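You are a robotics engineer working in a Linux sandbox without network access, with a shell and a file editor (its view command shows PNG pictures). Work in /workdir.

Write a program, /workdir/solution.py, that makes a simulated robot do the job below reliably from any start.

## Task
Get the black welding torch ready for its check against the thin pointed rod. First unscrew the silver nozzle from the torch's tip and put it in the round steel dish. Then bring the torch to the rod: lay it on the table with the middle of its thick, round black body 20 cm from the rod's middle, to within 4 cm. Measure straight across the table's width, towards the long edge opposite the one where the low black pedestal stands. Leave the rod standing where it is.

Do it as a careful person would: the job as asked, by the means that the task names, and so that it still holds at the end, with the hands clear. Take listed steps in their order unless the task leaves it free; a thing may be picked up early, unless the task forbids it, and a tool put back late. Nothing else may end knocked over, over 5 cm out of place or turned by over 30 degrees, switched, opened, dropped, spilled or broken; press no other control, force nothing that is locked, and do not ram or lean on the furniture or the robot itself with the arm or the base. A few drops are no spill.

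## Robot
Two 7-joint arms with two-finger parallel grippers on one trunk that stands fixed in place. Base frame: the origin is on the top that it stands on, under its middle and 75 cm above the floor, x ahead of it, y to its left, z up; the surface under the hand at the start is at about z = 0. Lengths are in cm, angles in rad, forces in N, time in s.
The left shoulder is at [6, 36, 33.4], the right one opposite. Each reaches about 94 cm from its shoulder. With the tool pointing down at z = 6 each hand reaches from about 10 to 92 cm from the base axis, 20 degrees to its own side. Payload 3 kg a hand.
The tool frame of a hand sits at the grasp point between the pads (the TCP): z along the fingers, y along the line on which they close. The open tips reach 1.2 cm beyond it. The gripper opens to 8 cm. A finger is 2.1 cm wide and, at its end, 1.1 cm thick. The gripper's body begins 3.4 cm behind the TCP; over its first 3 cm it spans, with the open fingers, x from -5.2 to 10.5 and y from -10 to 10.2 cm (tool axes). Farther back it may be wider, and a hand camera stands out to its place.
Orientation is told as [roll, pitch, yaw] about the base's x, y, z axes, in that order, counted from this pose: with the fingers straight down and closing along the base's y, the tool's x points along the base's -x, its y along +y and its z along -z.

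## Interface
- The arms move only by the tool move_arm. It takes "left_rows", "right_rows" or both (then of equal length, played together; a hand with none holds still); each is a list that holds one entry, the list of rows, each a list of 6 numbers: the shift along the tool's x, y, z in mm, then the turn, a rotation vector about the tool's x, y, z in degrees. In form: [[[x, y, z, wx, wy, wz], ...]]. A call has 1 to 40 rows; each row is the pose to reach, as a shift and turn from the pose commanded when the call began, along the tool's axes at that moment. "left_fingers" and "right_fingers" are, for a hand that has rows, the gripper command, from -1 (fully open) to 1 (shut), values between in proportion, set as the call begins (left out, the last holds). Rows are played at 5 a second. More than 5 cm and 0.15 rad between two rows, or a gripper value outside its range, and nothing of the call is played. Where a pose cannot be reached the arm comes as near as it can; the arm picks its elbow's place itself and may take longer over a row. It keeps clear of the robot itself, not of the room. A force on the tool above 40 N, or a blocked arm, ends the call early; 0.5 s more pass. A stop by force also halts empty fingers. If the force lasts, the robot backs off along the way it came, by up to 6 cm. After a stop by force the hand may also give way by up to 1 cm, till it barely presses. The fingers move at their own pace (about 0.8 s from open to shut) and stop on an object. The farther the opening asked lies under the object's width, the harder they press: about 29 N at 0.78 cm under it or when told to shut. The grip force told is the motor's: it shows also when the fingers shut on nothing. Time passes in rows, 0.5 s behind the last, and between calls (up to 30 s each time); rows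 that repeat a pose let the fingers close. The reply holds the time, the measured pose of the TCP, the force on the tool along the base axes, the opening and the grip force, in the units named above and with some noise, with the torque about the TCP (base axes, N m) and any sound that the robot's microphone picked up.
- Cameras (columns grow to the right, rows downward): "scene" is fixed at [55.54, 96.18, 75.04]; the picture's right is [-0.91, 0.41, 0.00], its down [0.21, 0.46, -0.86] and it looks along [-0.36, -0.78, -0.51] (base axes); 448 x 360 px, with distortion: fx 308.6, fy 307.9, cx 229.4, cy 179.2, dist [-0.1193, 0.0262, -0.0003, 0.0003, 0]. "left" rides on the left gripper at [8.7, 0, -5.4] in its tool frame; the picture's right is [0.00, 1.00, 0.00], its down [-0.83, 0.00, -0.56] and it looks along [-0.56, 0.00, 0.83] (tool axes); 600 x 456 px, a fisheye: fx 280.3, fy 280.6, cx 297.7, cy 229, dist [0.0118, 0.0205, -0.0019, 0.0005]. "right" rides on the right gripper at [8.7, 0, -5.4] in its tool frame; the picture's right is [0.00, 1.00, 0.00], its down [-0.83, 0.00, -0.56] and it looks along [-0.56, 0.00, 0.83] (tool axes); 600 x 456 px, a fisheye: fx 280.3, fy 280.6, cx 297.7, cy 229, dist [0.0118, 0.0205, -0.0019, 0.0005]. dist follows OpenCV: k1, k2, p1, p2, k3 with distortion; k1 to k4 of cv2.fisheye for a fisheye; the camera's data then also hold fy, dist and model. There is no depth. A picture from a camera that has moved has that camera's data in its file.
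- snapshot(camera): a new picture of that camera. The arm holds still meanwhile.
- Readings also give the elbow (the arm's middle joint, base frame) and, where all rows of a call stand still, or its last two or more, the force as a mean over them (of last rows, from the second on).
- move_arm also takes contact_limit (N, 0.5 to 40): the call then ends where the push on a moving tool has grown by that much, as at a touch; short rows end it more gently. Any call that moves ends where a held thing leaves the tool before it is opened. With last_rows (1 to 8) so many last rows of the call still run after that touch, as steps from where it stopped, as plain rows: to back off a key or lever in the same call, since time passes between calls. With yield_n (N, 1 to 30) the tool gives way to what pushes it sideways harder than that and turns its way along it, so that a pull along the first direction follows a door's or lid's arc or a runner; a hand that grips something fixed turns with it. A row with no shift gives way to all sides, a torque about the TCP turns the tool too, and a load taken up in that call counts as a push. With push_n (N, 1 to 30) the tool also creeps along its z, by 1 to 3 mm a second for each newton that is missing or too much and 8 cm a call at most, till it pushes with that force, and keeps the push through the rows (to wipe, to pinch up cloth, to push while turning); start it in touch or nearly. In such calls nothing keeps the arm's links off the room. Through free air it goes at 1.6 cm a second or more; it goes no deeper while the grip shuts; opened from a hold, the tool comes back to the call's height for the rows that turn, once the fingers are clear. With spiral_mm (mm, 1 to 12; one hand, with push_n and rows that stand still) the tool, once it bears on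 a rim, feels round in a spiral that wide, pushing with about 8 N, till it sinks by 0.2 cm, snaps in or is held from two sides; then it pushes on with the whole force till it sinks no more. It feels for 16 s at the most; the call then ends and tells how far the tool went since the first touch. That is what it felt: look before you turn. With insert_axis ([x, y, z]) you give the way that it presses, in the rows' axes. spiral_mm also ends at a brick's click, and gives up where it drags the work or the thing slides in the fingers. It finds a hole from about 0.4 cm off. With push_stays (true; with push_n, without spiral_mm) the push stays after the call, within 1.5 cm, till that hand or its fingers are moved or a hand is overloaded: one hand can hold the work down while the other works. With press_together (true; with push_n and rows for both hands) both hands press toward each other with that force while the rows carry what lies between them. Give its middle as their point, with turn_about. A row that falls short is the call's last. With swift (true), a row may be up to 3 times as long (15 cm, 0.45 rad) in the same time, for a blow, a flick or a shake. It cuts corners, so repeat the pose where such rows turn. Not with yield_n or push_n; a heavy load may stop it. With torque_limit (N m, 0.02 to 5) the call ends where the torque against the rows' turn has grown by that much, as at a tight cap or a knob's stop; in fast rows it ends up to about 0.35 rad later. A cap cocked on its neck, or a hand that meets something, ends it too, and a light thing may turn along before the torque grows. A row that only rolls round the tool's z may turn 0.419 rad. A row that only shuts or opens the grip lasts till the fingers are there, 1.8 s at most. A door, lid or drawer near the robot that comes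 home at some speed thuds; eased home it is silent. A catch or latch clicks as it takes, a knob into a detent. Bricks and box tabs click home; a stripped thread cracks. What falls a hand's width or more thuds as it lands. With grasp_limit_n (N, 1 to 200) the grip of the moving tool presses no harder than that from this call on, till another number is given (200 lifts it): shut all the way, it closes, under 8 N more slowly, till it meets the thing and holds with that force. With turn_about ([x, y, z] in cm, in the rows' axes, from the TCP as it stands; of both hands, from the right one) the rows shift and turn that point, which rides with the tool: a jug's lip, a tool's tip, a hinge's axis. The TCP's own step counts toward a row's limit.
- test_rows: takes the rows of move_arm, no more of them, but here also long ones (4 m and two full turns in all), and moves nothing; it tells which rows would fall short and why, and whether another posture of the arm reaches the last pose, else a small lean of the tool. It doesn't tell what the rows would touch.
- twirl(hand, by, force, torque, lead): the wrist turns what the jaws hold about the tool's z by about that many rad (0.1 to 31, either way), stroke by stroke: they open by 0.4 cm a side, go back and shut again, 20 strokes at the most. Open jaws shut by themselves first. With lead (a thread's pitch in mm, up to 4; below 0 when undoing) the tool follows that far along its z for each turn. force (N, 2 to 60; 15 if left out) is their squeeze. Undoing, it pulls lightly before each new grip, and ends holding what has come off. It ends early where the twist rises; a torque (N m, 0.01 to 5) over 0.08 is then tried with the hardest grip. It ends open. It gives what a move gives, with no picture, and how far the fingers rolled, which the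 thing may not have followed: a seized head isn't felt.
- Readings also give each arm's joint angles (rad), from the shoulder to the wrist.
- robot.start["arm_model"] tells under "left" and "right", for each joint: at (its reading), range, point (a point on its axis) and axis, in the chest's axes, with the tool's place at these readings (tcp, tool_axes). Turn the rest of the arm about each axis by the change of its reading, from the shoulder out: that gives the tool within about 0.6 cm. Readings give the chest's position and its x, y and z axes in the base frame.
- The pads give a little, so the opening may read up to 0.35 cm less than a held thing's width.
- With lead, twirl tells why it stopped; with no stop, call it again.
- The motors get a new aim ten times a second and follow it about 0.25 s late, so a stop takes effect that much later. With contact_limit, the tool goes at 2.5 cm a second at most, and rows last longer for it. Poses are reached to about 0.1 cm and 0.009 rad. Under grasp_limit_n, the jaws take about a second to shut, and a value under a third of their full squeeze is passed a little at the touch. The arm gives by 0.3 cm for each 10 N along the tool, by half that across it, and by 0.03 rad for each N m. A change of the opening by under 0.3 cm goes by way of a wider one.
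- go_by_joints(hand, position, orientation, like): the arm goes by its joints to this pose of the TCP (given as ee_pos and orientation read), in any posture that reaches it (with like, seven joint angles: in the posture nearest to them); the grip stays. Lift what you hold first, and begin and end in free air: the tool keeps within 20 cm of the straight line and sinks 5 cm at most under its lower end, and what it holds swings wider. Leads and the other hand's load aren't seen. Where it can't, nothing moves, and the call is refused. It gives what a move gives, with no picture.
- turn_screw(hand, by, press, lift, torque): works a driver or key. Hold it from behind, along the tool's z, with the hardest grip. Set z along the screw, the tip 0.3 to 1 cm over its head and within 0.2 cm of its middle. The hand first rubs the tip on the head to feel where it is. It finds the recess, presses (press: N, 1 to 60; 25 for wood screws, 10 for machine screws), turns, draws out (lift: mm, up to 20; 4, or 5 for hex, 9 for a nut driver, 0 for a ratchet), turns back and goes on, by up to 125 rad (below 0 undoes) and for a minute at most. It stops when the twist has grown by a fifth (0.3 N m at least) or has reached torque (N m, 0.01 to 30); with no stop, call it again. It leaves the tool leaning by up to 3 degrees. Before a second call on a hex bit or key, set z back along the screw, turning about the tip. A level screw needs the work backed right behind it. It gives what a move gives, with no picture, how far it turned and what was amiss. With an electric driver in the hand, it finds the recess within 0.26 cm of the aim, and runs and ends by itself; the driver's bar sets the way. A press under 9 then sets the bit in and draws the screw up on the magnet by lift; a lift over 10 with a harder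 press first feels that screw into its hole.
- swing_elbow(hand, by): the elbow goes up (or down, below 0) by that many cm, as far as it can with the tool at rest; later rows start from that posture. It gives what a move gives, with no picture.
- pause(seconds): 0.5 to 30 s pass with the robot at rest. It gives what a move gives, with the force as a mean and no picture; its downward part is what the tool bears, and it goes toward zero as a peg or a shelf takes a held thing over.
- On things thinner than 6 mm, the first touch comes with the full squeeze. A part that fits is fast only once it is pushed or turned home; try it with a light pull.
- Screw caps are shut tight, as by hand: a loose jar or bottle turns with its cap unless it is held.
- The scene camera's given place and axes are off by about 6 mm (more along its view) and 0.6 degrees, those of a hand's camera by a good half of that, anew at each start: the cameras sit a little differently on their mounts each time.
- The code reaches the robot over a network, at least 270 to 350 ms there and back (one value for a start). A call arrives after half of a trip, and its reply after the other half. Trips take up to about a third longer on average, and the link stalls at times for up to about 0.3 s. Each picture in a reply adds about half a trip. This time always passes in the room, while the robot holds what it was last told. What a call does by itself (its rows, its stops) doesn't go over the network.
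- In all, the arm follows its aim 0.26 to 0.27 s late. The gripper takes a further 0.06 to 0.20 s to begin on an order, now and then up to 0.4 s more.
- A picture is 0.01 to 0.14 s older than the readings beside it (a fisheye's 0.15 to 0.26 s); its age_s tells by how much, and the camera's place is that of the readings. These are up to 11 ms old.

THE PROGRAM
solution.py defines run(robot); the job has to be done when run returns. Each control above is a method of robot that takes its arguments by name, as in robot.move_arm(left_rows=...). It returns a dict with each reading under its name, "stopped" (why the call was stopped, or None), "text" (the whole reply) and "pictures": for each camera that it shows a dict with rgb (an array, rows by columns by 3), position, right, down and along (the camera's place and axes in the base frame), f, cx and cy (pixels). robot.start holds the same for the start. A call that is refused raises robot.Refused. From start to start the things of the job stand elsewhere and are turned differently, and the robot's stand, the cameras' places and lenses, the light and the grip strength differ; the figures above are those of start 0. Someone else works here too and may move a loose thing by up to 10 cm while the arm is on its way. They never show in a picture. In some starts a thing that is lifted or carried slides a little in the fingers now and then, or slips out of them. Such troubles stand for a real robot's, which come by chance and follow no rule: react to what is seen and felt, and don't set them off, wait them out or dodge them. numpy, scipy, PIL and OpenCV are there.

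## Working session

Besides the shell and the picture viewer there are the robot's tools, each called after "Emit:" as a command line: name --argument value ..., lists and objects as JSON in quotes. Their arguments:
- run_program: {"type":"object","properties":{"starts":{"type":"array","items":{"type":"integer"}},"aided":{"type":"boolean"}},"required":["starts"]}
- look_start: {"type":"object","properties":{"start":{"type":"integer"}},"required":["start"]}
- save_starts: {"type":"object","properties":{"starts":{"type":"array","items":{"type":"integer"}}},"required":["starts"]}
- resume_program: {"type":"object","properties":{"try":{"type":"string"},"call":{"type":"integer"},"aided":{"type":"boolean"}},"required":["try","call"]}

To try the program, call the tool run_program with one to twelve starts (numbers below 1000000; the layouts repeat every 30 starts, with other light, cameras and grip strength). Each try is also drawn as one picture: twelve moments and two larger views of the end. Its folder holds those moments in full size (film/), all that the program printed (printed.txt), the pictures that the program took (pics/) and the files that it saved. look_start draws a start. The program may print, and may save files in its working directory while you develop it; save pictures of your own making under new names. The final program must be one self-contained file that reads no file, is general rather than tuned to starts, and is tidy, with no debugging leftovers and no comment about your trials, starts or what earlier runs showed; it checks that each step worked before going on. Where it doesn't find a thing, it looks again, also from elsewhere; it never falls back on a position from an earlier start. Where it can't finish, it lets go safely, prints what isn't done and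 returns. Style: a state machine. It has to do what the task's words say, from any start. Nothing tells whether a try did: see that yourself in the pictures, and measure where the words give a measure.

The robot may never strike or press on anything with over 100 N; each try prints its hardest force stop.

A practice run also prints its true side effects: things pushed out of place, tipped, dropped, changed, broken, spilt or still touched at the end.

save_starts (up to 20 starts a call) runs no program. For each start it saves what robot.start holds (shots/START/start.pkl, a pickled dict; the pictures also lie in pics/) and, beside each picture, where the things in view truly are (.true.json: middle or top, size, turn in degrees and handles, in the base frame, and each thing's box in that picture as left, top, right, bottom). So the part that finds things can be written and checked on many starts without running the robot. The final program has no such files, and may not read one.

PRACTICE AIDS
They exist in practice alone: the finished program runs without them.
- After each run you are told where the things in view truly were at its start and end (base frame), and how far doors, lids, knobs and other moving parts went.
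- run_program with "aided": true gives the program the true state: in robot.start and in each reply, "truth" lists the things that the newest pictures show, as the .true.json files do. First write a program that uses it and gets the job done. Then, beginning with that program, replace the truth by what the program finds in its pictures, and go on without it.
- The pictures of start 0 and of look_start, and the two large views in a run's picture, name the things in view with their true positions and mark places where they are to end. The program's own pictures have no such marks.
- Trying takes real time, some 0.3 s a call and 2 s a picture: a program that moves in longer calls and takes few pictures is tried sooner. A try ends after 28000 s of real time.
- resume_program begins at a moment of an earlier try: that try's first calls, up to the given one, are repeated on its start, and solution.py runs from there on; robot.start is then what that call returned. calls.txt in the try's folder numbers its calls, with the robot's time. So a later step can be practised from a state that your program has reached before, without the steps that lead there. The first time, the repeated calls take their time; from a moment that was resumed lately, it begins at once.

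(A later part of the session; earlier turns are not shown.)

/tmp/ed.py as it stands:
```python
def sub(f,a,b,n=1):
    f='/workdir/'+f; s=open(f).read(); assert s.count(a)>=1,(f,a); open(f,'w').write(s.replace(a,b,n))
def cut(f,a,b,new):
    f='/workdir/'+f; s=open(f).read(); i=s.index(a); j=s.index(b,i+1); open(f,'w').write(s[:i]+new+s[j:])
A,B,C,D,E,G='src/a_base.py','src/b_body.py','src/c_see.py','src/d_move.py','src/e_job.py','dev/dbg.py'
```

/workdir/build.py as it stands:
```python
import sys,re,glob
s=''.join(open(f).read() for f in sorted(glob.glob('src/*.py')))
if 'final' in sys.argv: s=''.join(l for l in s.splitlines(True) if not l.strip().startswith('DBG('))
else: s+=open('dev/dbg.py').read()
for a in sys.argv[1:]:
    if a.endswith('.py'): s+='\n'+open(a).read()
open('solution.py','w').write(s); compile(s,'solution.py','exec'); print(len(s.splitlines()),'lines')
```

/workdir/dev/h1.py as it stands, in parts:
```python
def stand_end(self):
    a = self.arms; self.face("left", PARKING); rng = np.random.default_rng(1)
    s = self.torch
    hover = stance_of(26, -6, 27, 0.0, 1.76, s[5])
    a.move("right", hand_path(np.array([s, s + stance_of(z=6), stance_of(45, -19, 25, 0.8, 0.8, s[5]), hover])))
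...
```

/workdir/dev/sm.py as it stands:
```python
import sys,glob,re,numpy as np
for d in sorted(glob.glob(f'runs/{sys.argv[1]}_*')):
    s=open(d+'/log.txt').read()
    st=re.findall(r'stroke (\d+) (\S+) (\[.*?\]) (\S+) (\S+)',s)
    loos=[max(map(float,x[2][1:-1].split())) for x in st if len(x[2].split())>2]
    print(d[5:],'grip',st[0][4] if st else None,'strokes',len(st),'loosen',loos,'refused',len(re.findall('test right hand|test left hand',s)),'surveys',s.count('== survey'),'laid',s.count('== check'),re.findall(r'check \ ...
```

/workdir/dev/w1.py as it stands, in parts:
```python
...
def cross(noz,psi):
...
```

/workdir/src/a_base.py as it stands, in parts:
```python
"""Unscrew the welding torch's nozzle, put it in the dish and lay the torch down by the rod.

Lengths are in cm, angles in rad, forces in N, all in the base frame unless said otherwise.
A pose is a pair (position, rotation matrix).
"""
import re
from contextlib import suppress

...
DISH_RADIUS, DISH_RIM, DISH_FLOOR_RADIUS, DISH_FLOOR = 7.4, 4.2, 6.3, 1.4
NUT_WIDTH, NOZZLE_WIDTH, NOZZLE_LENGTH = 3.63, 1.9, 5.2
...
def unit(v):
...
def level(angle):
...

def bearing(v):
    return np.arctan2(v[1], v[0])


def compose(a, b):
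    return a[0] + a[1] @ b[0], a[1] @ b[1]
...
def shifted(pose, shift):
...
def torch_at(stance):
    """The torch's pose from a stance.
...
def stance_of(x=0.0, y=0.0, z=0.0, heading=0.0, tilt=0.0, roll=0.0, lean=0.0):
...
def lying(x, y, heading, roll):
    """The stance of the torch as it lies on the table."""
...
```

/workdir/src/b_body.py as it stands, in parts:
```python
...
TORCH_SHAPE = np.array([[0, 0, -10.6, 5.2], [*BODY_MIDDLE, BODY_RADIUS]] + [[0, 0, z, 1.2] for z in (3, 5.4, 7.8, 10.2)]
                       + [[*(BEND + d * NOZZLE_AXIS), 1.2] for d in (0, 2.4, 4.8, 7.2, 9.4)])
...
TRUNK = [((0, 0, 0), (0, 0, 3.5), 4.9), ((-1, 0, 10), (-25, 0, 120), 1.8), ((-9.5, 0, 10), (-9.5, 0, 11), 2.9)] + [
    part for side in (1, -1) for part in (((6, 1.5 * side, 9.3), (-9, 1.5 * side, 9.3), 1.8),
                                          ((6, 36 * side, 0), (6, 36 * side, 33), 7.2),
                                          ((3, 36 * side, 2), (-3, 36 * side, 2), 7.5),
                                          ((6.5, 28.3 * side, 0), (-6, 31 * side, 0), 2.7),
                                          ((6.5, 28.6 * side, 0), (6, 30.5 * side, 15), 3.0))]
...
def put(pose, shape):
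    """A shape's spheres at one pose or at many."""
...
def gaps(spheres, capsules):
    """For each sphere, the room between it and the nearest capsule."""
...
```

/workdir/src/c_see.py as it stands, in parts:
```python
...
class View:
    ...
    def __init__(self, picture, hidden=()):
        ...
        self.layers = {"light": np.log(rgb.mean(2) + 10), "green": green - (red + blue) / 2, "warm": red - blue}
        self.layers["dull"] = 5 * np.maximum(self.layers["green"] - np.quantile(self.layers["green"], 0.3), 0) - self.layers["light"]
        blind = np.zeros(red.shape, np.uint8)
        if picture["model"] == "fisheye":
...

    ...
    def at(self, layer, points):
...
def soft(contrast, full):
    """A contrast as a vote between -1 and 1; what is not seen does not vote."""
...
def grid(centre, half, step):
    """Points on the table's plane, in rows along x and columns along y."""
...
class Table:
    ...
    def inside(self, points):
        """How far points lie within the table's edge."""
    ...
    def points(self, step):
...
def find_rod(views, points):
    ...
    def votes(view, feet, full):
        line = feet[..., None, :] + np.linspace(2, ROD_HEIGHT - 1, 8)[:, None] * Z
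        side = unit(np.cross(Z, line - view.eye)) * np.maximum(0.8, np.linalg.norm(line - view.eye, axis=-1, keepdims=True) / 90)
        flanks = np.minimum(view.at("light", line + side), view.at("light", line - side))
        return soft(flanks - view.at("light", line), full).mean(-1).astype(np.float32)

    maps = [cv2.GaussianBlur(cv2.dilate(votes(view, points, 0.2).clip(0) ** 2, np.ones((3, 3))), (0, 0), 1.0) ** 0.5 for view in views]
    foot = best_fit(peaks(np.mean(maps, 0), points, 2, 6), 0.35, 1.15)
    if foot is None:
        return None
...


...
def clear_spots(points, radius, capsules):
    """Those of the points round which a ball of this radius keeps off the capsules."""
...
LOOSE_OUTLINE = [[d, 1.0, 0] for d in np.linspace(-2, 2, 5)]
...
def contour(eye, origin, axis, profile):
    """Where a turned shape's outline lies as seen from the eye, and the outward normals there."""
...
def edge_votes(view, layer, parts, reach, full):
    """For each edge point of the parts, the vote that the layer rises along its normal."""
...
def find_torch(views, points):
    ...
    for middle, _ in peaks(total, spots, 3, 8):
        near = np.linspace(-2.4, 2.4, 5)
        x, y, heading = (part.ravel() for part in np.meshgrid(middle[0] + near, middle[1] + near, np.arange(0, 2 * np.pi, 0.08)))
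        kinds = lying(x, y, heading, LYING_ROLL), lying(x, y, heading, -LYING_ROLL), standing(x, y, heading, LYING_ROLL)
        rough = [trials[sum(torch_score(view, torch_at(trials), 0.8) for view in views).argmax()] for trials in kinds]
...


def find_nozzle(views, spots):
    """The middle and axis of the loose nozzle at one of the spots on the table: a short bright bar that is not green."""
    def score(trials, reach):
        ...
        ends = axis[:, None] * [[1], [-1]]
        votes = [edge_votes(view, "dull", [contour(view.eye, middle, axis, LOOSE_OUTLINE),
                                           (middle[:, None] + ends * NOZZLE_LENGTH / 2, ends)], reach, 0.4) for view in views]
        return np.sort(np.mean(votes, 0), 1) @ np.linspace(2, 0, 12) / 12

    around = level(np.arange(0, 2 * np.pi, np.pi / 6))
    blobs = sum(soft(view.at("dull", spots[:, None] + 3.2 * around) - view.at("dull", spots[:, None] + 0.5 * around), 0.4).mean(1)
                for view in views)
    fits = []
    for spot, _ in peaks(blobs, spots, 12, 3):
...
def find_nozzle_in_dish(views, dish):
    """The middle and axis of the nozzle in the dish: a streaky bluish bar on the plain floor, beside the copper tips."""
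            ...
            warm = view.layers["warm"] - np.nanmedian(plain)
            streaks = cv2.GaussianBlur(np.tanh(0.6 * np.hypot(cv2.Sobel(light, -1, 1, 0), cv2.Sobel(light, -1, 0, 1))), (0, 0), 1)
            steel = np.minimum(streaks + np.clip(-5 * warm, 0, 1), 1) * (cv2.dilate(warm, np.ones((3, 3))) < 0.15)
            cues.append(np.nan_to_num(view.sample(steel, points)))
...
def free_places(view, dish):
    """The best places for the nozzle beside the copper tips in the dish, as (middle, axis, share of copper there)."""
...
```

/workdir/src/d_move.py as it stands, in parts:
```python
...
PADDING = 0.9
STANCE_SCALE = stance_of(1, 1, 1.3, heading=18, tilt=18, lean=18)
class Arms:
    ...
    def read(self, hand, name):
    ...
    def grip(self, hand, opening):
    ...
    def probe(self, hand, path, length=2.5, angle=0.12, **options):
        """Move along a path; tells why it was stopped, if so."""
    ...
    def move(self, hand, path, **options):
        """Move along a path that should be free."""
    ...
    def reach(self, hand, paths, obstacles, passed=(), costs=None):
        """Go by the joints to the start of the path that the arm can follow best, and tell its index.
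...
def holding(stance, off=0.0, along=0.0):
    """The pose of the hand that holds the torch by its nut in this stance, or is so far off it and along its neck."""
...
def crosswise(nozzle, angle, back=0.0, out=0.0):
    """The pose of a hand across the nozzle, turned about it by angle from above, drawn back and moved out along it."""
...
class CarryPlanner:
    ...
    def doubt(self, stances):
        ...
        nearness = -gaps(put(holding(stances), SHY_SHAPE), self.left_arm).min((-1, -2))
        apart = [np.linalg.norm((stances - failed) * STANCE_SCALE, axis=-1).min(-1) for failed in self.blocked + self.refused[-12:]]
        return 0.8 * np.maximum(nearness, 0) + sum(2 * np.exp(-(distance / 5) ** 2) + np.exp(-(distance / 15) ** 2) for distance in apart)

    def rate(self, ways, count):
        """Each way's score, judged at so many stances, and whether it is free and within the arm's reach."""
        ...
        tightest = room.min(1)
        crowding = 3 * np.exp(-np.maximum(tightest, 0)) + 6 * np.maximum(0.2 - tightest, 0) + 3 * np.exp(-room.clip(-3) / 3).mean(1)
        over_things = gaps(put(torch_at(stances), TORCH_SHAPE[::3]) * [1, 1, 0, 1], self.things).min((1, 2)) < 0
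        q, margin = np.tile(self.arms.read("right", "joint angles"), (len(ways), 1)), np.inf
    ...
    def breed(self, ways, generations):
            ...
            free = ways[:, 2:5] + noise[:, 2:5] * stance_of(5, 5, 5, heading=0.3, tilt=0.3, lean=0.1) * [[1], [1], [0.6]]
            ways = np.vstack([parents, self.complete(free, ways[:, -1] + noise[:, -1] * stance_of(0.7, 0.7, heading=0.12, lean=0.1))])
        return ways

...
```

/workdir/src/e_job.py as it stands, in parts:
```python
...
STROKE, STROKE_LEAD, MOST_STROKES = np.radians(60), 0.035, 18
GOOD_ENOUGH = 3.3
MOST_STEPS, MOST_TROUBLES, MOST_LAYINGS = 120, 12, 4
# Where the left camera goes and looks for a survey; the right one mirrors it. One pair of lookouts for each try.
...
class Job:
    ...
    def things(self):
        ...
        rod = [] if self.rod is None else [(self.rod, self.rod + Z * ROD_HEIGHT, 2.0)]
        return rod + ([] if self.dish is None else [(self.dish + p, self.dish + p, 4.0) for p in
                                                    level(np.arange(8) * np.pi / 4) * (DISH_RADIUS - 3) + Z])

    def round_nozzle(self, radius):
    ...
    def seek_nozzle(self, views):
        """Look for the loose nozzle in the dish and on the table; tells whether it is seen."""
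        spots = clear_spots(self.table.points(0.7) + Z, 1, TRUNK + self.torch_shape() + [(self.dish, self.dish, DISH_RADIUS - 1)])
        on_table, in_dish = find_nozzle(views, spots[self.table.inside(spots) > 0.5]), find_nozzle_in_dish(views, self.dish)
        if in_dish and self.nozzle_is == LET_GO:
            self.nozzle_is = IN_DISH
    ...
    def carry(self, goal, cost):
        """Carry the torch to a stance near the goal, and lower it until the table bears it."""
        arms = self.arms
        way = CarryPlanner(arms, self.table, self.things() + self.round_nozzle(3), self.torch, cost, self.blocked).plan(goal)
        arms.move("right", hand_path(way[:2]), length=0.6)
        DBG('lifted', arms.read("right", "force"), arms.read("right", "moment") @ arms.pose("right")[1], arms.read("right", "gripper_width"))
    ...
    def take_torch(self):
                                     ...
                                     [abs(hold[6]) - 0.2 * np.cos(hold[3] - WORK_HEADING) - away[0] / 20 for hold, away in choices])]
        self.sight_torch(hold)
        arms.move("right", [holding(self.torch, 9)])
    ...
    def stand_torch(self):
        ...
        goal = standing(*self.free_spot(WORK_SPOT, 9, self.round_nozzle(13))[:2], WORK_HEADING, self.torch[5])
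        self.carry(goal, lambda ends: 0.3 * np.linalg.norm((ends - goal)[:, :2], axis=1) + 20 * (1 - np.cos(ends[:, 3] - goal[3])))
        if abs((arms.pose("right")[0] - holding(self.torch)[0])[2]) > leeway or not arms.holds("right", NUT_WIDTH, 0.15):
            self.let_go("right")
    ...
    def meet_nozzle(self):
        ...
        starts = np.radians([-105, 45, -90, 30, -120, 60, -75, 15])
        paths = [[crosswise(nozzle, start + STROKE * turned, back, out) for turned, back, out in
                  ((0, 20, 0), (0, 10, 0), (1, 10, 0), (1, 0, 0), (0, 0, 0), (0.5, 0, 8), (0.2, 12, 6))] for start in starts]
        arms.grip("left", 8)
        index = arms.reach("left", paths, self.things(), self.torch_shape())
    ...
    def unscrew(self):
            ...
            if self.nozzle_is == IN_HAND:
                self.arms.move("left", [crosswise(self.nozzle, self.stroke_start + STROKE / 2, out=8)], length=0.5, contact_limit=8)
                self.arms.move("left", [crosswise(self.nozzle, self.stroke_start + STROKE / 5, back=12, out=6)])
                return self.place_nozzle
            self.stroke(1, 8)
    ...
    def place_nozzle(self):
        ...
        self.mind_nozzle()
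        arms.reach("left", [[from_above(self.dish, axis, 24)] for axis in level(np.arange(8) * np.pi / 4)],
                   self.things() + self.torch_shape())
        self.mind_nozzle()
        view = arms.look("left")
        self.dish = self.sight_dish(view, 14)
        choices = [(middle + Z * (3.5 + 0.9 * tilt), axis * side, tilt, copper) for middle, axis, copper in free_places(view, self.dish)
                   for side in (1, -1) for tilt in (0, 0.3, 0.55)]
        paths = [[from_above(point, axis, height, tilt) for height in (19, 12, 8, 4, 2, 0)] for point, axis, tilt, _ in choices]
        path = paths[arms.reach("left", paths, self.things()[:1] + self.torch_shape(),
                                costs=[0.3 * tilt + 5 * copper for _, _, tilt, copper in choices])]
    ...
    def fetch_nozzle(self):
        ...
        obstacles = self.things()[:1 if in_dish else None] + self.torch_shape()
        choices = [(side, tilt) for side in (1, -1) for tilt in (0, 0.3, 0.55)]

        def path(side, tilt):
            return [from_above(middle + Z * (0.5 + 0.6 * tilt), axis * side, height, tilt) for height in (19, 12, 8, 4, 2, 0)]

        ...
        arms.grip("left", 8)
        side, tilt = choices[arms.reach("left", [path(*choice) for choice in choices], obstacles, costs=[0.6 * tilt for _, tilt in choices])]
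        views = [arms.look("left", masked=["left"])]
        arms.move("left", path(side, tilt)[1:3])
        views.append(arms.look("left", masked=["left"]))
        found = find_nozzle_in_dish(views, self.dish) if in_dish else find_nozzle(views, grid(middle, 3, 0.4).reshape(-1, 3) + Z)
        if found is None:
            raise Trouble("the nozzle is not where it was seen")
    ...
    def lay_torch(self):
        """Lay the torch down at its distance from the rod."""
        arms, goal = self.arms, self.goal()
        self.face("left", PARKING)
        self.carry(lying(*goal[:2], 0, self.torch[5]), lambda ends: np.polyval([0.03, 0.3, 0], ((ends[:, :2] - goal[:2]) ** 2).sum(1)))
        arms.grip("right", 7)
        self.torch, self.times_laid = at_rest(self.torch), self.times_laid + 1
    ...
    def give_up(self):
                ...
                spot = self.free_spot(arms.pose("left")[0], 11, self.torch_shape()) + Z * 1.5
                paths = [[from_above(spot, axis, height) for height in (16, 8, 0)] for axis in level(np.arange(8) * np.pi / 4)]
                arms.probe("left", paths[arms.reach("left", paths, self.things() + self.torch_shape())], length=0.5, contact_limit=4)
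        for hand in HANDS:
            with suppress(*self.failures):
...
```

```bash
cd /workdir && cp -r src /tmp/src_bak6 && python3 - <<'EOF'
exec(open('/tmp/ed.py').read())
sub(A,'''def bearing(v):
    return np.arctan2(v[1], v[0])


''','')
sub(A,'''"""Unscrew the welding torch's nozzle, put it in the dish and lay the torch down by the rod.

''','''"""Unscrew the welding torch's nozzle, put it in the dish and lay the torch down by the rod.

The right hand takes the torch by the nut at the root of its neck and stands it on its flange. The left hand
unscrews the nozzle and lays it in the dish. The right hand then lays the torch down at its distance from the rod.
After any trouble both hands are freed, everything is looked at anew, and the job goes on from what is seen.

''')
sub(C,'''        self.layers["dull"] = 5 * np.maximum(self.layers["green"] - np.quantile(self.layers["green"], 0.3), 0) - self.layers["light"]
''','''        greenish = np.maximum(self.layers["green"] - np.quantile(self.layers["green"], 0.3), 0)
        self.layers["dull"] = 5 * greenish - self.layers["light"]
''')
sub(C,'''        side = unit(np.cross(Z, line - view.eye)) * np.maximum(0.8, np.linalg.norm(line - view.eye, axis=-1, keepdims=True) / 90)
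''','''        sight = line - view.eye
        side = unit(np.cross(Z, sight)) * np.maximum(0.8, np.linalg.norm(sight, axis=-1, keepdims=True) / 90)
''')
sub(C,'''    maps = [cv2.GaussianBlur(cv2.dilate(votes(view, points, 0.2).clip(0) ** 2, np.ones((3, 3))), (0, 0), 1.0) ** 0.5 for view in views]
''','''    maps = [cv2.GaussianBlur(cv2.dilate(votes(view, points, 0.2).clip(0) ** 2, np.ones((3, 3))), (0, 0), 1.0) ** 0.5
            for view in views]
''')
sub(C,'''        near = np.linspace(-2.4, 2.4, 5)
        x, y, heading = (part.ravel() for part in np.meshgrid(middle[0] + near, middle[1] + near, np.arange(0, 2 * np.pi, 0.08)))
''','''        near, headings = np.linspace(-2.4, 2.4, 5), np.arange(0, 2 * np.pi, 0.08)
        x, y, heading = (part.ravel() for part in np.meshgrid(middle[0] + near, middle[1] + near, headings))
''')
sub(C,'''    blobs = sum(soft(view.at("dull", spots[:, None] + 3.2 * around) - view.at("dull", spots[:, None] + 0.5 * around), 0.4).mean(1)
                for view in views)
''','''    outer, inner = (spots[:, None] + radius * around for radius in (3.2, 0.5))
    blobs = sum(soft(view.at("dull", outer) - view.at("dull", inner), 0.4).mean(1) for view in views)
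''')
sub(C,'''            streaks = cv2.GaussianBlur(np.tanh(0.6 * np.hypot(cv2.Sobel(light, -1, 1, 0), cv2.Sobel(light, -1, 0, 1))), (0, 0), 1)
''','''            slope = np.hypot(cv2.Sobel(light, -1, 1, 0), cv2.Sobel(light, -1, 0, 1))
            streaks = cv2.GaussianBlur(np.tanh(0.6 * slope), (0, 0), 1)
''')
sub(D,'''        apart = [np.linalg.norm((stances - failed) * STANCE_SCALE, axis=-1).min(-1) for failed in self.blocked + self.refused[-12:]]
        return 0.8 * np.maximum(nearness, 0) + sum(2 * np.exp(-(distance / 5) ** 2) + np.exp(-(distance / 15) ** 2) for distance in apart)
''','''        apart = [np.linalg.norm((stances - failed) * STANCE_SCALE, axis=-1).min(-1)
                 for failed in self.blocked + self.refused[-12:]]
        return 0.8 * np.maximum(nearness, 0) + sum(2 * np.exp(-(d / 5) ** 2) + np.exp(-(d / 15) ** 2) for d in apart)
''')
sub(D,'''        crowding = 3 * np.exp(-np.maximum(tightest, 0)) + 6 * np.maximum(0.2 - tightest, 0) + 3 * np.exp(-room.clip(-3) / 3).mean(1)
''','''        crowding = (3 * np.exp(-np.maximum(tightest, 0)) + 6 * np.maximum(0.2 - tightest, 0)
                    + 3 * np.exp(-room.clip(-3) / 3).mean(1))
''')
sub(D,'''            ways = np.vstack([parents, self.complete(free, ways[:, -1] + noise[:, -1] * stance_of(0.7, 0.7, heading=0.12, lean=0.1))])
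''','''            ends = ways[:, -1] + noise[:, -1] * stance_of(0.7, 0.7, heading=0.12, lean=0.1)
            ways = np.vstack([parents, self.complete(free, ends)])
''')
sub(E,'''        spots = clear_spots(self.table.points(0.7) + Z, 1, TRUNK + self.torch_shape() + [(self.dish, self.dish, DISH_RADIUS - 1)])
        on_table, in_dish = find_nozzle(views, spots[self.table.inside(spots) > 0.5]), find_nozzle_in_dish(views, self.dish)
''','''        taken = TRUNK + self.torch_shape() + [(self.dish, self.dish, DISH_RADIUS - 1)]
        spots = clear_spots(self.table.points(0.7) + Z, 1, taken)
        on_table = find_nozzle(views, spots[self.table.inside(spots) > 0.5])
        in_dish = find_nozzle_in_dish(views, self.dish)
''')
cut(E,'''        self.face("left", PARKING)
        arms.grip("right", 8)
        hold, _ =''','''        self.sight_torch(hold)''','''        paths = [[holding(hold, *away), holding(hold, 9), holding(hold)] for hold, away in choices]
        costs = [abs(hold[6]) - 0.2 * np.cos(hold[3] - WORK_HEADING) - away[0] / 20 for hold, away in choices]
        bare_things = [(a, b, radius - PADDING) for a, b, radius in self.things()]
        self.face("left", PARKING)
        arms.grip("right", 8)
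        hold, _ = choices[arms.reach("right", paths, bare_things, self.torch_shape(), costs)]
''')
sub(E,'''        self.carry(goal, lambda ends: 0.3 * np.linalg.norm((ends - goal)[:, :2], axis=1) + 20 * (1 - np.cos(ends[:, 3] - goal[3])))
''','''        self.carry(goal, lambda off: 0.3 * np.linalg.norm(off[:, :2], axis=1) + 20 * (1 - np.cos(off[:, 3])))
''')
sub(E,'''        self.carry(lying(*goal[:2], 0, self.torch[5]), lambda ends: np.polyval([0.03, 0.3, 0], ((ends[:, :2] - goal[:2]) ** 2).sum(1)))
''','''        self.carry(goal, lambda off: np.polyval([0.03, 0.3, 0], (off[:, :2] ** 2).sum(1)))
''')
sub(E,'''        arms, goal = self.arms, self.goal()
        self.face("left", PARKING)
''','''        arms, goal = self.arms, lying(*self.goal()[:2], 0, self.torch[5])
        self.face("left", PARKING)
''')
sub(E,'''        """Carry the torch to a stance near the goal, and lower it until the table bears it."""
        arms = self.arms
        way = CarryPlanner(arms, self.table, self.things() + self.round_nozzle(3), self.torch, cost, self.blocked).plan(goal)
''','''        """Carry the torch to a stance near the goal, and lower it until the table bears it; cost rates offsets."""
        arms, things = self.arms, self.things() + self.round_nozzle(3)
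        way = CarryPlanner(arms, self.table, things, self.torch, lambda ends: cost(ends - goal), self.blocked).plan(goal)
''')
sub(E,'''                self.arms.move("left", [crosswise(self.nozzle, self.stroke_start + STROKE / 2, out=8)], length=0.5, contact_limit=8)
                self.arms.move("left", [crosswise(self.nozzle, self.stroke_start + STROKE / 5, back=12, out=6)])
''','''                off = crosswise(self.nozzle, self.stroke_start + STROKE / 2, out=8)
                away = crosswise(self.nozzle, self.stroke_start + STROKE / 5, back=12, out=6)
                self.arms.move("left", [off], length=0.5, contact_limit=8)
                self.arms.move("left", [away])
''')
sub(E,'''        choices = [(middle + Z * (3.5 + 0.9 * tilt), axis * side, tilt, copper) for middle, axis, copper in free_places(view, self.dish)
                   for side in (1, -1) for tilt in (0, 0.3, 0.55)]
        paths = [[from_above(point, axis, height, tilt) for height in (19, 12, 8, 4, 2, 0)] for point, axis, tilt, _ in choices]
''','''        choices = [(middle + Z * (3.5 + 0.9 * tilt), axis * side, tilt, copper)
                   for middle, axis, copper in free_places(view, self.dish) for side in (1, -1) for tilt in TILTS]
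        paths = [[from_above(point, axis, height, tilt) for height in DESCENT] for point, axis, tilt, _ in choices]
''')
sub(E,'''        choices = [(side, tilt) for side in (1, -1) for tilt in (0, 0.3, 0.55)]
''','''        choices = [(side, tilt) for side in (1, -1) for tilt in TILTS]
''')
sub(E,"axis * side, height, tilt) for height in (19, 12, 8, 4, 2, 0)]","axis * side, height, tilt) for height in DESCENT]")
sub(E,'''        side, tilt = choices[arms.reach("left", [path(*choice) for choice in choices], obstacles, costs=[0.6 * tilt for _, tilt in choices])]
''','''        side, tilt = choices[arms.reach("left", [path(*choice) for choice in choices], obstacles,
                                        costs=[0.6 * tilt for _, tilt in choices])]
''')
sub(E,'''        found = find_nozzle_in_dish(views, self.dish) if in_dish else find_nozzle(views, grid(middle, 3, 0.4).reshape(-1, 3) + Z)
''','''        nearby = grid(middle, 3, 0.4).reshape(-1, 3) + Z
        found = find_nozzle_in_dish(views, self.dish) if in_dish else find_nozzle(views, nearby)
''')
sub(E,'''                paths = [[from_above(spot, axis, height) for height in (16, 8, 0)] for axis in level(np.arange(8) * np.pi / 4)]
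                arms.probe("left", paths[arms.reach("left", paths, self.things() + self.torch_shape())], length=0.5, contact_limit=4)
''','''                paths = [[from_above(spot, axis, height) for height in (16, 8, 0)] for axis in COMPASS]
                path = paths[arms.reach("left", paths, self.things() + self.torch_shape())]
                arms.probe("left", path, length=0.5, contact_limit=4)
''')
sub(E,'''        arms.reach("left", [[from_above(self.dish, axis, 24)] for axis in level(np.arange(8) * np.pi / 4)],
                   self.things() + self.torch_shape())
''','''        arms.reach("left", [[from_above(self.dish, axis, 24)] for axis in COMPASS], self.things() + self.torch_shape())
''')
sub(E,'''        return rod + ([] if self.dish is None else [(self.dish + p, self.dish + p, 4.0) for p in
                                                    level(np.arange(8) * np.pi / 4) * (DISH_RADIUS - 3) + Z])
''','''        rim = [] if self.dish is None else self.dish + COMPASS * (DISH_RADIUS - 3) + Z
        return rod + [(point, point, 4.0) for point in rim]
''')
sub(E,'''GOOD_ENOUGH = 3.3
''','''# The heights by which the left hand comes down with or to the loose nozzle, and the tilts and headings it may have.
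DESCENT, TILTS, COMPASS = (19, 12, 8, 4, 2, 0), (0, 0.3, 0.55), level(np.arange(8) * np.pi / 4)
# A torch that lies no farther than this from its goal is not laid again.
GOOD_ENOUGH = 3.3
''')
EOF
awk 'length>124 {print FILENAME":"FNR": "$0}' src/*.py | grep -v "DBG("; python3 build.py
```

```text
src/b_body.py:82:         links = [points[:, a] + (points[:, b] - points[:, a]) * t for a, b in ((1, 2), (3, 4)) for t in np.linspace(0, 1, 6)]
src/c_see.py:262:                                            (middle[:, None] + ends * NOZZLE_LENGTH / 2, ends)], reach, 0.4) for view in views]
src/d_move.py:148:         score = np.minimum(margin, 0.5) + np.minimum(room, 5) / 10 - 0.06 * np.linalg.norm(first - now, axis=1) - 0.05 * detour
src/d_move.py:219:                        self.table.inside(torch[..., :3]).min(-1) + 15 * spare - 1, self.table.inside(stances[..., :3]) - 6], 0)
src/e_job.py:141:             arms.probe("right", [shifted(holding(way[-1]), Z * height) for height in (1, -2.5)], length=0.3, contact_limit=7)
src/e_job.py:255:         if self.nozzle_is == ASTRAY and (held or gaps(put(torch_at(self.torch), TORCH_SHAPE), self.round_nozzle(11)).min() > 0):
src/e_job.py:308:                   ((0, 20, 0), (0, 10, 0), (1, 10, 0), (1, 0, 0), (0, 0, 0), (0.5, 0, 8), (0.2, 12, 6))] for start in starts]
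1416 lines
```

```bash
cd /workdir && python3 - <<'EOF'
exec(open('/tmp/ed.py').read())
sub(B,'''        links = [points[:, a] + (points[:, b] - points[:, a]) * t for a, b in ((1, 2), (3, 4)) for t in np.linspace(0, 1, 6)]
''','''        links = [points[:, a] + (points[:, a + 1] - points[:, a]) * t for a in (1, 3) for t in np.linspace(0, 1, 6)]
''')
sub(C,'''        votes = [edge_votes(view, "dull", [contour(view.eye, middle, axis, LOOSE_OUTLINE),
                                           (middle[:, None] + ends * NOZZLE_LENGTH / 2, ends)], reach, 0.4) for view in views]
''','''        faces = middle[:, None] + ends * NOZZLE_LENGTH / 2, ends
        votes = [edge_votes(view, "dull", [contour(view.eye, middle, axis, LOOSE_OUTLINE), faces], reach, 0.4)
                 for view in views]
''')
sub(D,'''        score = np.minimum(margin, 0.5) + np.minimum(room, 5) / 10 - 0.06 * np.linalg.norm(first - now, axis=1) - 0.05 * detour
        score -= 0 if costs is None else np.take(costs, index)
''','''        score = np.minimum(margin, 0.5) + np.minimum(room, 5) / 10 - 0.06 * np.linalg.norm(first - now, axis=1)
        score -= 0.05 * detour + (0 if costs is None else np.take(costs, index))
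''')
sub(D,'''+ 15 * spare - 1, self.table.inside(stances[..., :3]) - 6], 0)''','''+ 15 * spare - 1,
                       self.table.inside(stances[..., :3]) - 6], 0)''')
sub(E,'''            arms.probe("right", [shifted(holding(way[-1]), Z * height) for height in (1, -2.5)], length=0.3, contact_limit=7)
''','''            down = [shifted(holding(way[-1]), Z * height) for height in (1, -2.5)]
            arms.probe("right", down, length=0.3, contact_limit=7)
''')
sub(E,'''        if self.nozzle_is == ASTRAY and (held or gaps(put(torch_at(self.torch), TORCH_SHAPE), self.round_nozzle(11)).min() > 0):
''','''        torch_is_clear = gaps(put(torch_at(self.torch), TORCH_SHAPE), self.round_nozzle(11)).min() > 0
        if self.nozzle_is == ASTRAY and (held or torch_is_clear):
''')
sub(E,'''        paths = [[crosswise(nozzle, start + STROKE * turned, back, out) for turned, back, out in
                  ((0, 20, 0), (0, 10, 0), (1, 10, 0), (1, 0, 0), (0, 0, 0), (0.5, 0, 8), (0.2, 12, 6))] for start in starts]
''','''        stations = (0, 20, 0), (0, 10, 0), (1, 10, 0), (1, 0, 0), (0, 0, 0), (0.5, 0, 8), (0.2, 12, 6)
        paths = [[crosswise(nozzle, start + STROKE * turned, back, out) for turned, back, out in stations]
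                 for start in starts]
''')
EOF
python3 build.py
```

```text
1421 lines
```

Emit:
run_program --starts '[518,519,520,521,522,524,525,526,527,528,529,575]' --aided true

```text
start 518: the program ran to its end; ended at 413 s after 175 calls; force stops 1, the hardest at 48 N; side effects: none; picture: runs/082_start518/film.png
truly, at the start (base frame, cm): welding torch middle [51.9, -21.4, 3.9], turned -19.0 degrees; gas nozzle middle [47.4, -5.9, 1.1], turned -19.0 degrees; steel parts dish middle [42.9, 43.0, 2.1], turned 178.0 degrees; welding table top top [30.0, 15.0, 0.0], turned -90.0 degrees; thin pointed rod middle [31.0, -11.7, 6.9], turned -78.0 degrees; contact tip middle [42.8, 40.4, 1.7], turned -77.0 degrees; contact tip middle [42.9, 42.1, 1.7], turned -82.0 degrees; contact tip middle [42.9, 43.8, 1.7], turned -87.0 degrees; contact tip middle [43.0, 45.5, 1.7], turned -92.0 degrees
truly, at the end (base frame, cm): welding torch middle [19.4, -6.0, 2.5], turned -95.0 degrees; gas nozzle middle [46.2, 43.7, 2.4], turned 0.0 degrees; steel parts dish middle [42.9, 43.0, 2.1], turned 178.0 degrees; welding table top top [30.0, 15.0, 0.0], turned -90.0 degrees
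Trouble: the right arm was stopped: stopped in row 5 (right hand): the force on the tool passed its limit at 4
    check [ 11.76 -10.48   4.9    0.8    1.54   2.5    0.  ] [ 30.75 -13.97   0.  ] 1.49

start 519: the program ran to its end; ended at 513 s after 216 calls; force stops 0; side effects: none; picture: runs/082_start519/film.png
truly, at the start (base frame, cm): welding torch middle [51.9, -26.4, 3.9], turned -19.0 degrees; gas nozzle middle [47.4, -10.9, 1.1], turned -19.0 degrees; steel parts dish middle [60.2, 2.4, 2.1], turned -84.0 degrees; welding table top top [30.0, 10.0, 0.0], turned -90.0 degrees; contact tip middle [57.7, 2.1, 1.7], turned 6.0 degrees; contact tip middle [59.4, 2.3, 1.7], turned 11.0 degrees; contact tip middle [61.1, 2.5, 1.7], turned 16.0 degrees; contact tip middle [62.8, 2.7, 1.7], turned 21.0 degrees; thin pointed rod middle [28.8, 14.4, 6.9], turned -78.0 degrees
truly, at the end (base frame, cm): welding torch middle [14.7, 8.6, 4.6], turned -168.0 degrees; gas nozzle middle [61.2, -0.7, 2.4], turned -85.0 degrees; steel parts dish middle [60.2, 2.4, 2.1], turned -84.0 degrees; welding table top top [30.0, 10.0, 0.0], turned -90.0 degrees; thin pointed rod middle [28.8, 14.4, 6.9], turned -78.0 degrees
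Trouble: the left hand does not feel the nozzle
    check [ 9.78 16.17  4.9  -0.64  1.72  1.6   0.  ] [28.81 14.51  0.  ] 1.84

start 520: the program ran to its end; ended at 384 s after 160 calls; force stops 0; side effects: none; picture: runs/082_start520/film.png
truly, at the start (base frame, cm): welding torch middle [51.9, -31.4, 3.9], turned -19.0 degrees; gas nozzle middle [47.4, -15.9, 1.1], turned -19.0 degrees; steel parts dish middle [40.3, 37.4, 2.1], turned -74.0 degrees; welding table top top [30.0, 5.0, 0.0], turned -90.0 degrees; thin pointed rod middle [39.9, -1.8, 6.9], turned -78.0 degrees
truly, at the end (base frame, cm): welding torch middle [24.6, 5.9, 3.8], turned -51.0 degrees; gas nozzle middle [40.3, 40.4, 2.4], turned 105.0 degrees; steel parts dish middle [40.3, 37.4, 2.1], turned -74.0 degrees; welding table top top [30.0, 5.0, 0.0], turned -90.0 degrees; thin pointed rod middle [39.9, -1.8, 6.9], turned -78.0 degrees; contact tip middle [37.9, 36.7, 1.7], turned 16.0 degrees; contact tip middle [39.5, 37.2, 1.7], turned 21.0 degrees; contact tip middle [42.8, 38.1, 1.7], turned 31.0 degrees; contact tip middle [41.2, 37.6, 1.7], turned 26.0 degrees
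    check [20.09 -2.02  4.9   1.41  1.76  1.42  0.  ] [39.79 -1.72  0.  ] 0.47

start 521: the program ran to its end; ended at 335 s after 141 calls; force stops 0; side effects: none; picture: runs/082_start521/film.png
truly, at the start (base frame, cm): welding torch middle [51.9, -31.4, 3.9], turned -19.0 degrees; gas nozzle middle [47.4, -15.9, 1.1], turned -19.0 degrees; steel parts dish middle [50.8, 13.8, 2.1], turned -68.0 degrees; welding table top top [30.0, 5.0, 0.0], turned -90.0 degrees; thin pointed rod middle [37.6, -1.1, 6.9], turned -78.0 degrees; contact tip middle [48.5, 12.8, 1.7], turned 22.0 degrees; contact tip middle [50.1, 13.5, 1.7], turned 27.0 degrees; contact tip middle [51.6, 14.1, 1.7], turned 32.0 degrees; contact tip middle [53.2, 14.8, 1.7], turned 37.0 degrees
truly, at the end (base frame, cm): welding torch middle [23.0, 5.9, 3.8], turned -54.0 degrees; gas nozzle middle [53.2, 11.4, 2.4], turned -70.0 degrees; steel parts dish middle [50.8, 13.8, 2.1], turned -68.0 degrees; welding table top top [30.0, 5.0, 0.0], turned -90.0 degrees; thin pointed rod middle [37.6, -1.1, 6.9], turned -78.0 degrees; contact tip middle [48.5, 12.8, 1.7], turned 22.0 degrees; contact tip middle [50.1, 13.5, 1.7], turned 27.0 degrees; contact tip middle [51.6, 14.1, 1.7], turned 32.0 degrees; contact tip middle [53.2, 14.8, 1.7], turned 37.0 degrees
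    check [17.75 -1.8   4.9   1.34  1.76  1.41  0.  ] [37.51 -1.37  0.  ] 0.63

start 522: the program ran to its end; ended at 350 s after 151 calls; force stops 0; side effects: none; picture: runs/082_start522/film.png
truly, at the start (base frame, cm): welding torch middle [46.9, -26.4, 3.9], turned -19.0 degrees; gas nozzle middle [42.4, -10.9, 1.1], turned -19.0 degrees; steel parts dish middle [56.0, 31.8, 2.1], turned -65.0 degrees; contact tip middle [55.3, 31.5, 1.7], turned 30.0 degrees; contact tip middle [56.8, 32.2, 1.7], turned 35.0 degrees; contact tip middle [53.7, 30.7, 1.7], turned 25.0 degrees; contact tip middle [58.4, 32.9, 1.7], turned 40.0 degrees
truly, at the end (base frame, cm): welding torch middle [14.8, -12.9, 3.8], turned -108.0 degrees; gas nozzle middle [57.7, 29.5, 2.4], turned -65.0 degrees; steel parts dish middle [56.0, 31.8, 2.1], turned -65.0 degrees; welding table top top [25.0, 10.0, 0.0], turned -90.0 degrees; thin pointed rod middle [25.8, -13.5, 6.9], turned -78.0 degrees; contact tip middle [53.7, 30.7, 1.7], turned 25.0 degrees; contact tip middle [55.3, 31.5, 1.7], turned 30.0 degrees; contact tip middle [56.8, 32.2, 1.7], turned 35.0 degrees; contact tip middle [58.4, 32.9, 1.7], turned 40.0 degrees
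    check [  5.69 -13.09   4.9    0.48   1.78   1.33   0.  ] [ 25.79 -13.51   0.  ] 0.16

start 524: the program ran to its end; ended at 347 s after 142 calls; force stops 0; side effects: none; picture: runs/082_start524/film.png
truly, at the start (base frame, cm): welding torch middle [51.9, -26.4, 3.9], turned -19.0 degrees; gas nozzle middle [47.4, -10.9, 1.1], turned -19.0 degrees; steel parts dish middle [52.1, 45.6, 2.1], turned 154.0 degrees; welding table top top [30.0, 10.0, 0.0], turned -90.0 degrees; thin pointed rod middle [34.1, -2.2, 6.9], turned -78.0 degrees
truly, at the end (base frame, cm): welding torch middle [20.6, 5.2, 3.8], turned -55.0 degrees; gas nozzle middle [54.7, 44.9, 2.4], turned -25.0 degrees; steel parts dish middle [52.1, 45.6, 2.1], turned 154.0 degrees; welding table top top [30.0, 10.0, 0.0], turned -90.0 degrees; thin pointed rod middle [34.1, -2.2, 6.9], turned -78.0 degrees; contact tip middle [50.9, 43.3, 1.7], turned -101.0 degrees; contact tip middle [51.6, 44.8, 1.7], turned -106.0 degrees; contact tip middle [52.1, 46.5, 1.7], turned -111.0 degrees; contact tip middle [52.4, 48.2, 1.7], turned -113.0 degrees
    check [15.39 -2.19  4.9   1.33  1.76  1.43  0.  ] [34.76 -2.54  0.  ] 0.74

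start 525: the program ran to its end; ended at 325 s after 145 calls; force stops 0; side effects: none; picture: runs/082_start525/film.png
truly, at the start (base frame, cm): welding torch middle [51.9, -21.4, 3.9], turned -19.0 degrees; gas nozzle middle [47.4, -5.9, 1.1], turned -19.0 degrees; steel parts dish middle [55.4, 22.9, 2.1], turned 105.0 degrees; welding table top top [30.0, 15.0, 0.0], turned -90.0 degrees; contact tip middle [52.9, 22.2, 1.7], turned -150.0 degrees; contact tip middle [54.5, 22.7, 1.7], turned -155.0 degrees; contact tip middle [56.2, 23.1, 1.7], turned -160.0 degrees; contact tip middle [57.8, 23.6, 1.7], turned -165.0 degrees; thin pointed rod middle [47.3, 11.8, 6.9], turned -78.0 degrees
truly, at the end (base frame, cm): welding torch middle [33.1, 18.8, 3.8], turned -60.0 degrees; gas nozzle middle [55.0, 25.4, 2.4], turned -75.0 degrees; steel parts dish middle [55.4, 22.9, 2.1], turned 105.0 degrees; welding table top top [30.0, 15.0, 0.0], turned -90.0 degrees; thin pointed rod middle [47.3, 11.8, 6.9], turned -78.0 degrees; contact tip middle [52.9, 22.2, 1.7], turned -150.0 degrees; contact tip middle [54.5, 22.7, 1.7], turned -155.0 degrees; contact tip middle [56.2, 23.1, 1.7], turned -160.0 degrees; contact tip middle [57.8, 23.6, 1.7], turned -165.0 degrees
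    check [27.22 11.51  4.9   1.25  1.76  1.42  0.  ] [47.18 11.61  0.  ] 0.16

start 526: the program ran to its end; ended at 453 s after 206 calls; force stops 0; side effects: none; picture: runs/082_start526/film.png
truly, at the start (base frame, cm): welding torch middle [51.9, -31.4, 3.9], turned -19.0 degrees; gas nozzle middle [47.4, -15.9, 1.1], turned -19.0 degrees; steel parts dish middle [28.5, 28.7, 2.1], turned 125.0 degrees; welding table top top [30.0, 5.0, 0.0], turned -90.0 degrees; thin pointed rod middle [40.2, -8.2, 6.9], turned -78.0 degrees
truly, at the end (base frame, cm): welding torch middle [26.3, -1.0, 3.8], turned -62.0 degrees; gas nozzle middle [29.1, 32.0, 2.4], turned -97.0 degrees; steel parts dish middle [28.5, 28.7, 2.1], turned 125.0 degrees; welding table top top [30.0, 5.0, 0.0], turned -90.0 degrees; thin pointed rod middle [40.2, -8.2, 6.9], turned -78.0 degrees; contact tip middle [26.4, 27.2, 1.7], turned -130.0 degrees; contact tip middle [27.8, 28.2, 1.7], turned -135.0 degrees; contact tip middle [29.2, 29.2, 1.7], turned -140.0 degrees; contact tip middle [30.5, 29.8, 1.7], turned -143.0 degrees
    check [20.32 -7.8   4.9   1.21  1.76  1.42  0.  ] [40.35 -8.22  0.  ] 0.63

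start 527: the program ran to its end; ended at 373 s after 158 calls; force stops 0; side effects: none; picture: runs/082_start527/film.png
truly, at the start (base frame, cm): welding torch middle [51.9, -26.4, 3.9], turned -19.0 degrees; gas nozzle middle [47.4, -10.9, 1.1], turned -19.0 degrees; steel parts dish middle [45.4, 12.5, 2.1], turned -137.0 degrees; welding table top top [30.0, 10.0, 0.0], turned -90.0 degrees; contact tip middle [47.2, 10.6, 1.7], turned -32.0 degrees; contact tip middle [46.0, 11.8, 1.7], turned -37.0 degrees; contact tip middle [44.9, 13.1, 1.7], turned -42.0 degrees; contact tip middle [43.7, 14.3, 1.7], turned -47.0 degrees; thin pointed rod middle [31.6, -4.6, 6.9], turned -78.0 degrees
truly, at the end (base frame, cm): welding torch middle [19.4, -0.4, 3.8], turned -77.0 degrees; gas nozzle middle [43.2, 10.8, 2.4], turned -141.0 degrees; steel parts dish middle [45.4, 12.5, 2.1], turned -137.0 degrees; welding table top top [30.0, 10.0, 0.0], turned -90.0 degrees; thin pointed rod middle [31.6, -4.6, 6.9], turned -78.0 degrees; contact tip middle [43.7, 14.3, 1.7], turned -47.0 degrees; contact tip middle [44.9, 13.1, 1.7], turned -42.0 degrees; contact tip middle [46.0, 11.8, 1.7], turned -37.0 degrees
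    check [11.79 -5.41  4.9   0.96  1.74  1.5   0.  ] [31.38 -4.56  0.  ] 0.81

start 528: the program ran to its end; ended at 445 s after 185 calls; force stops 0; side effects: none; picture: runs/082_start528/film.png
truly, at the start (base frame, cm): welding torch middle [51.9, -26.4, 3.9], turned -19.0 degrees; gas nozzle middle [47.4, -10.9, 1.1], turned -19.0 degrees; steel parts dish middle [38.3, 34.1, 2.1], turned -21.0 degrees; welding table top top [30.0, 10.0, 0.0], turned -90.0 degrees; contact tip middle [37.4, 31.8, 1.7], turned 69.0 degrees; contact tip middle [38.0, 33.3, 1.7], turned 74.0 degrees; contact tip middle [38.6, 34.9, 1.7], turned 79.0 degrees; contact tip middle [39.3, 36.5, 1.7], turned 84.0 degrees
truly, at the end (base frame, cm): welding torch middle [17.3, 3.3, 4.6], turned -58.0 degrees; gas nozzle middle [41.1, 33.9, 2.4], turned 163.0 degrees; steel parts dish middle [38.3, 34.1, 2.1], turned -21.0 degrees; welding table top top [30.0, 10.0, 0.0], turned -90.0 degrees; thin pointed rod middle [30.0, -3.4, 6.9], turned -78.0 degrees; contact tip middle [39.3, 36.5, 1.7], turned 84.0 degrees; contact tip middle [38.6, 34.9, 1.7], turned 79.0 degrees; contact tip middle [38.0, 33.3, 1.7], turned 74.0 degrees; contact tip middle [37.4, 31.8, 1.7], turned 69.0 degrees
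    check [13.93 -3.9   4.9   1.25  1.76  1.43  0.  ] [30.   -3.32  0.  ] 4.0
Trouble: the right hand missed the torch's nut
    check [12.11 -4.12  4.9   1.27  1.78  1.12  0.  ] [30.02 -3.34  0.  ] 2.18

start 529: the program ran to its end; ended at 321 s after 139 calls; force stops 0; side effects: none; picture: runs/082_start529/film.png
truly, at the start (base frame, cm): welding torch middle [51.9, -26.4, 3.9], turned -19.0 degrees; gas nozzle middle [47.4, -10.9, 1.1], turned -19.0 degrees; steel parts dish middle [56.7, 11.9, 2.1], turned 100.0 degrees; welding table top top [30.0, 10.0, 0.0], turned -90.0 degrees; contact tip middle [54.1, 11.5, 1.7], turned -155.0 degrees; contact tip middle [55.8, 11.7, 1.7], turned -160.0 degrees; contact tip middle [57.5, 12.0, 1.7], turned -165.0 degrees; contact tip middle [59.2, 12.3, 1.7], turned -170.0 degrees; thin pointed rod middle [41.8, 6.0, 6.9], turned -78.0 degrees
truly, at the end (base frame, cm): welding torch middle [28.5, 12.2, 3.8], turned -65.0 degrees; gas nozzle middle [56.4, 14.4, 2.4], turned -80.0 degrees; steel parts dish middle [56.7, 11.9, 2.1], turned 100.0 degrees; welding table top top [30.0, 10.0, 0.0], turned -90.0 degrees; thin pointed rod middle [41.8, 6.0, 6.9], turned -78.0 degrees; contact tip middle [54.1, 11.5, 1.7], turned -155.0 degrees; contact tip middle [55.8, 11.7, 1.7], turned -160.0 degrees; contact tip middle [57.5, 12.0, 1.7], turned -165.0 degrees; contact tip middle [59.2, 12.3, 1.7], turned -170.0 degrees
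    check [21.9   5.76  4.9   1.15  1.76  1.42  0.  ] [42.    5.84  0.  ] 0.08

start 575: the program ran to its end; ended at 324 s after 140 calls; force stops 0; side effects: none; picture: runs/082_start575/film.png
truly, at the start (base frame, cm): welding torch middle [51.9, -21.4, 3.9], turned -19.0 degrees; gas nozzle middle [47.4, -5.9, 1.1], turned -19.0 degrees; steel parts dish middle [57.5, 8.6, 2.1], turned -80.0 degrees; welding table top top [30.0, 15.0, 0.0], turned -90.0 degrees; contact tip middle [55.0, 8.2, 1.7], turned 10.0 degrees; contact tip middle [56.7, 8.5, 1.7], turned 15.0 degrees; contact tip middle [58.4, 8.8, 1.7], turned 20.0 degrees; contact tip middle [60.1, 9.1, 1.7], turned 25.0 degrees; thin pointed rod middle [29.7, 2.1, 6.9], turned -78.0 degrees
truly, at the end (base frame, cm): welding torch middle [12.0, -6.0, 3.8], turned 159.0 degrees; gas nozzle middle [58.4, 5.9, 2.4], turned -81.0 degrees; steel parts dish middle [57.5, 8.6, 2.1], turned -80.0 degrees; welding table top top [30.0, 15.0, 0.0], turned -90.0 degrees; thin pointed rod middle [29.7, 2.1, 6.9], turned -78.0 degrees
    check [12.31  3.35  4.9  -1.22  1.75  1.47  0.  ] [29.51  2.3   0.  ] 3.05
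```

```bash
cd /workdir && python3 dev/sm.py 082 | cut -c1-150; sed -n '/== lay_torch/,$p' runs/082_start518/log.txt | grep -v "reach " | cut -c1-220 | head -70
```

```text
082_start518 grip 37.8 strokes 13 loosen [0.3, 0.01] refused 0 surveys 4 laid 1 ['1.49'] ['the right arm was stopped: stopped in row 5 (right hand): t
082_start519 grip 23.9 strokes 17 loosen [0.19, 0.18, 0.17, 0.04] refused 1 surveys 3 laid 1 ['1.84'] ['the left hand does not feel the nozzle']
082_start520 grip 39.4 strokes 15 loosen [0.35, 0.03] refused 0 surveys 2 laid 1 ['0.47'] []
082_start521 grip 40.7 strokes 13 loosen [0.27, 0.04] refused 0 surveys 2 laid 1 ['0.63'] []
082_start522 grip 43.9 strokes 13 loosen [0.33, 0.01] refused 0 surveys 2 laid 1 ['0.16'] []
082_start524 grip 36.0 strokes 13 loosen [0.37, 0.05] refused 0 surveys 2 laid 1 ['0.74'] []
082_start525 grip 35.8 strokes 13 loosen [0.32, 0.04] refused 0 surveys 2 laid 1 ['0.16'] []
082_start526 grip 30.2 strokes 21 loosen [0.19, 0.23, 0.23, 0.19, 0.31, 0.0] refused 0 surveys 2 laid 1 ['0.63'] []
082_start527 grip 25.6 strokes 14 loosen [0.36, 0.03] refused 0 surveys 2 laid 1 ['0.81'] []
082_start528 grip 35.1 strokes 13 loosen [0.28, 0.01] refused 2 surveys 3 laid 2 ['4.0', '2.18'] ["the right hand missed the torch's nut"]
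082_start529 grip 28.1 strokes 13 loosen [0.32, -0.01] refused 0 surveys 2 laid 1 ['0.08'] []
082_start575 grip 24.9 strokes 13 loosen [0.38, 0.05] refused 2 surveys 2 laid 1 ['3.05'] []
== lay_torch call 128 t 287.4
    carry [[55.4, -10.2, 10.5, 1.4, 0.5], [40.0, 7.9, 10.5, 0.5, 1.1], [12.5, -8.3, 8.4, 0.9, 1.8]] [ 10.91 -11.49   4.9    0.82   1.76   1.42   0.  ] score -3.93 269
    test every row is i h
    lifted [  0.4   0.1 -11.6] [-0.    0.03 -0.04] 3.61
    stop 133 move_arm stopped in row 5 (right hand): the force on the tool passed its limit at 48 N (the reading
Trouble: the right arm was stopped: stopped in row 5 (right hand): the force on the tool passed its limit at 48 N (the readings are from after the stop); the commanded pose is now the measured one
== recover call 133 t 315.9
    back off right [0.1, 0.1, 0.1, 0.1]
    test every row is i h
== survey call 137 t 328.5
    no way [0.72 0.73 0.73] [7.47 8.05 8.05] [-1.87 -1.87 -1.87]
      TRUE welding torch [25.4 -4.   2.5] -86.0 118
      fit [ 31. -12.   0.] 0.72 0.31
      fit [42.92 42.83  0.  ] 0.69 0.2
      fit [18.56 -9.78  4.9   1.02  1.76  1.42  0.  ] 0.37 0.25
      rolls [0.31 0.44 0.5  0.3  0.36 0.37]
== take_torch call 145 t 337.8
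    sight [18.56 -9.73  4.9   0.96  1.54  2.5   0.  ] 0.63 moved [-0.13 -0.02  0.    0.  ]
    sight [18.64 -9.66  4.9   0.97  1.54  2.5   0.  ] 0.53 moved [0.08 0.07 0.   0.01]
    at nut [ 0.09 -0.04  0.08] [ 0.7  0.2 -0.7]
    shut [ 0.82  1.93 -3.11] 3.61 36.5
== lay_torch call 153 t 362.1
    carry [[17.3, -7.6, 10.5, 1.2, 1.5], [18.3, -7.0, 10.5, 1.1, 1.4], [11.3, -10.9, 8.4, 0.9, 1.5]] [ 11.41 -11.33   4.9    0.8    1.54   2.5   -0.  ] score -3.88 247
    test every row is i h
    lifted [  0.9  -1.1 -13. ] [ 0.   -0.76 -0.01] 3.61
    carried [  0.2  -0.3 -12.3] [ 0.04 -0.73 -0.01] 3.61
    stop 157 move_arm stopped in row 9 (right hand): the force on the tool changed by as much as was asked; the 
    touched [0.01 0.2  1.82] [ 0.1  0.5 -9.2] 3.61
      bear [ 0.1  0.5 -9.2] [16.   -6.39  6.91]
      bear [ 3.9  2.6 -5.3] [16.03 -6.33  6.83]
    back off right [0.0, 0.0, 0.0, 0.0]
    test every row is i h
== check call 163 t 397.5
      TRUE welding torch [19.4 -6.   2.5] -95.0 118
    sight [ 11.76 -10.48   4.9    0.8    1.54   2.5    0.  ] 0.65 moved [0.35 0.85 0.   0.  ]
      fit [ 31.  -13.2   0. ] 0.54 0.33
    check [ 11.76 -10.48   4.9    0.8    1.54   2.5    0.  ] [ 30.75 -13.97   0.  ] 1.49
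== survey call 166 t 397.5
      fit [ 31. -12.   0.] 0.74 0.18
      fit [42.9  42.72  0.  ] 0.76 0.19
      fit [ 12.16 -10.84   4.9    0.85   1.76   1.42   0.  ] 0.45 0.13
      rolls [0.38 0.48 0.53 0.34 0.38 0.39]
```

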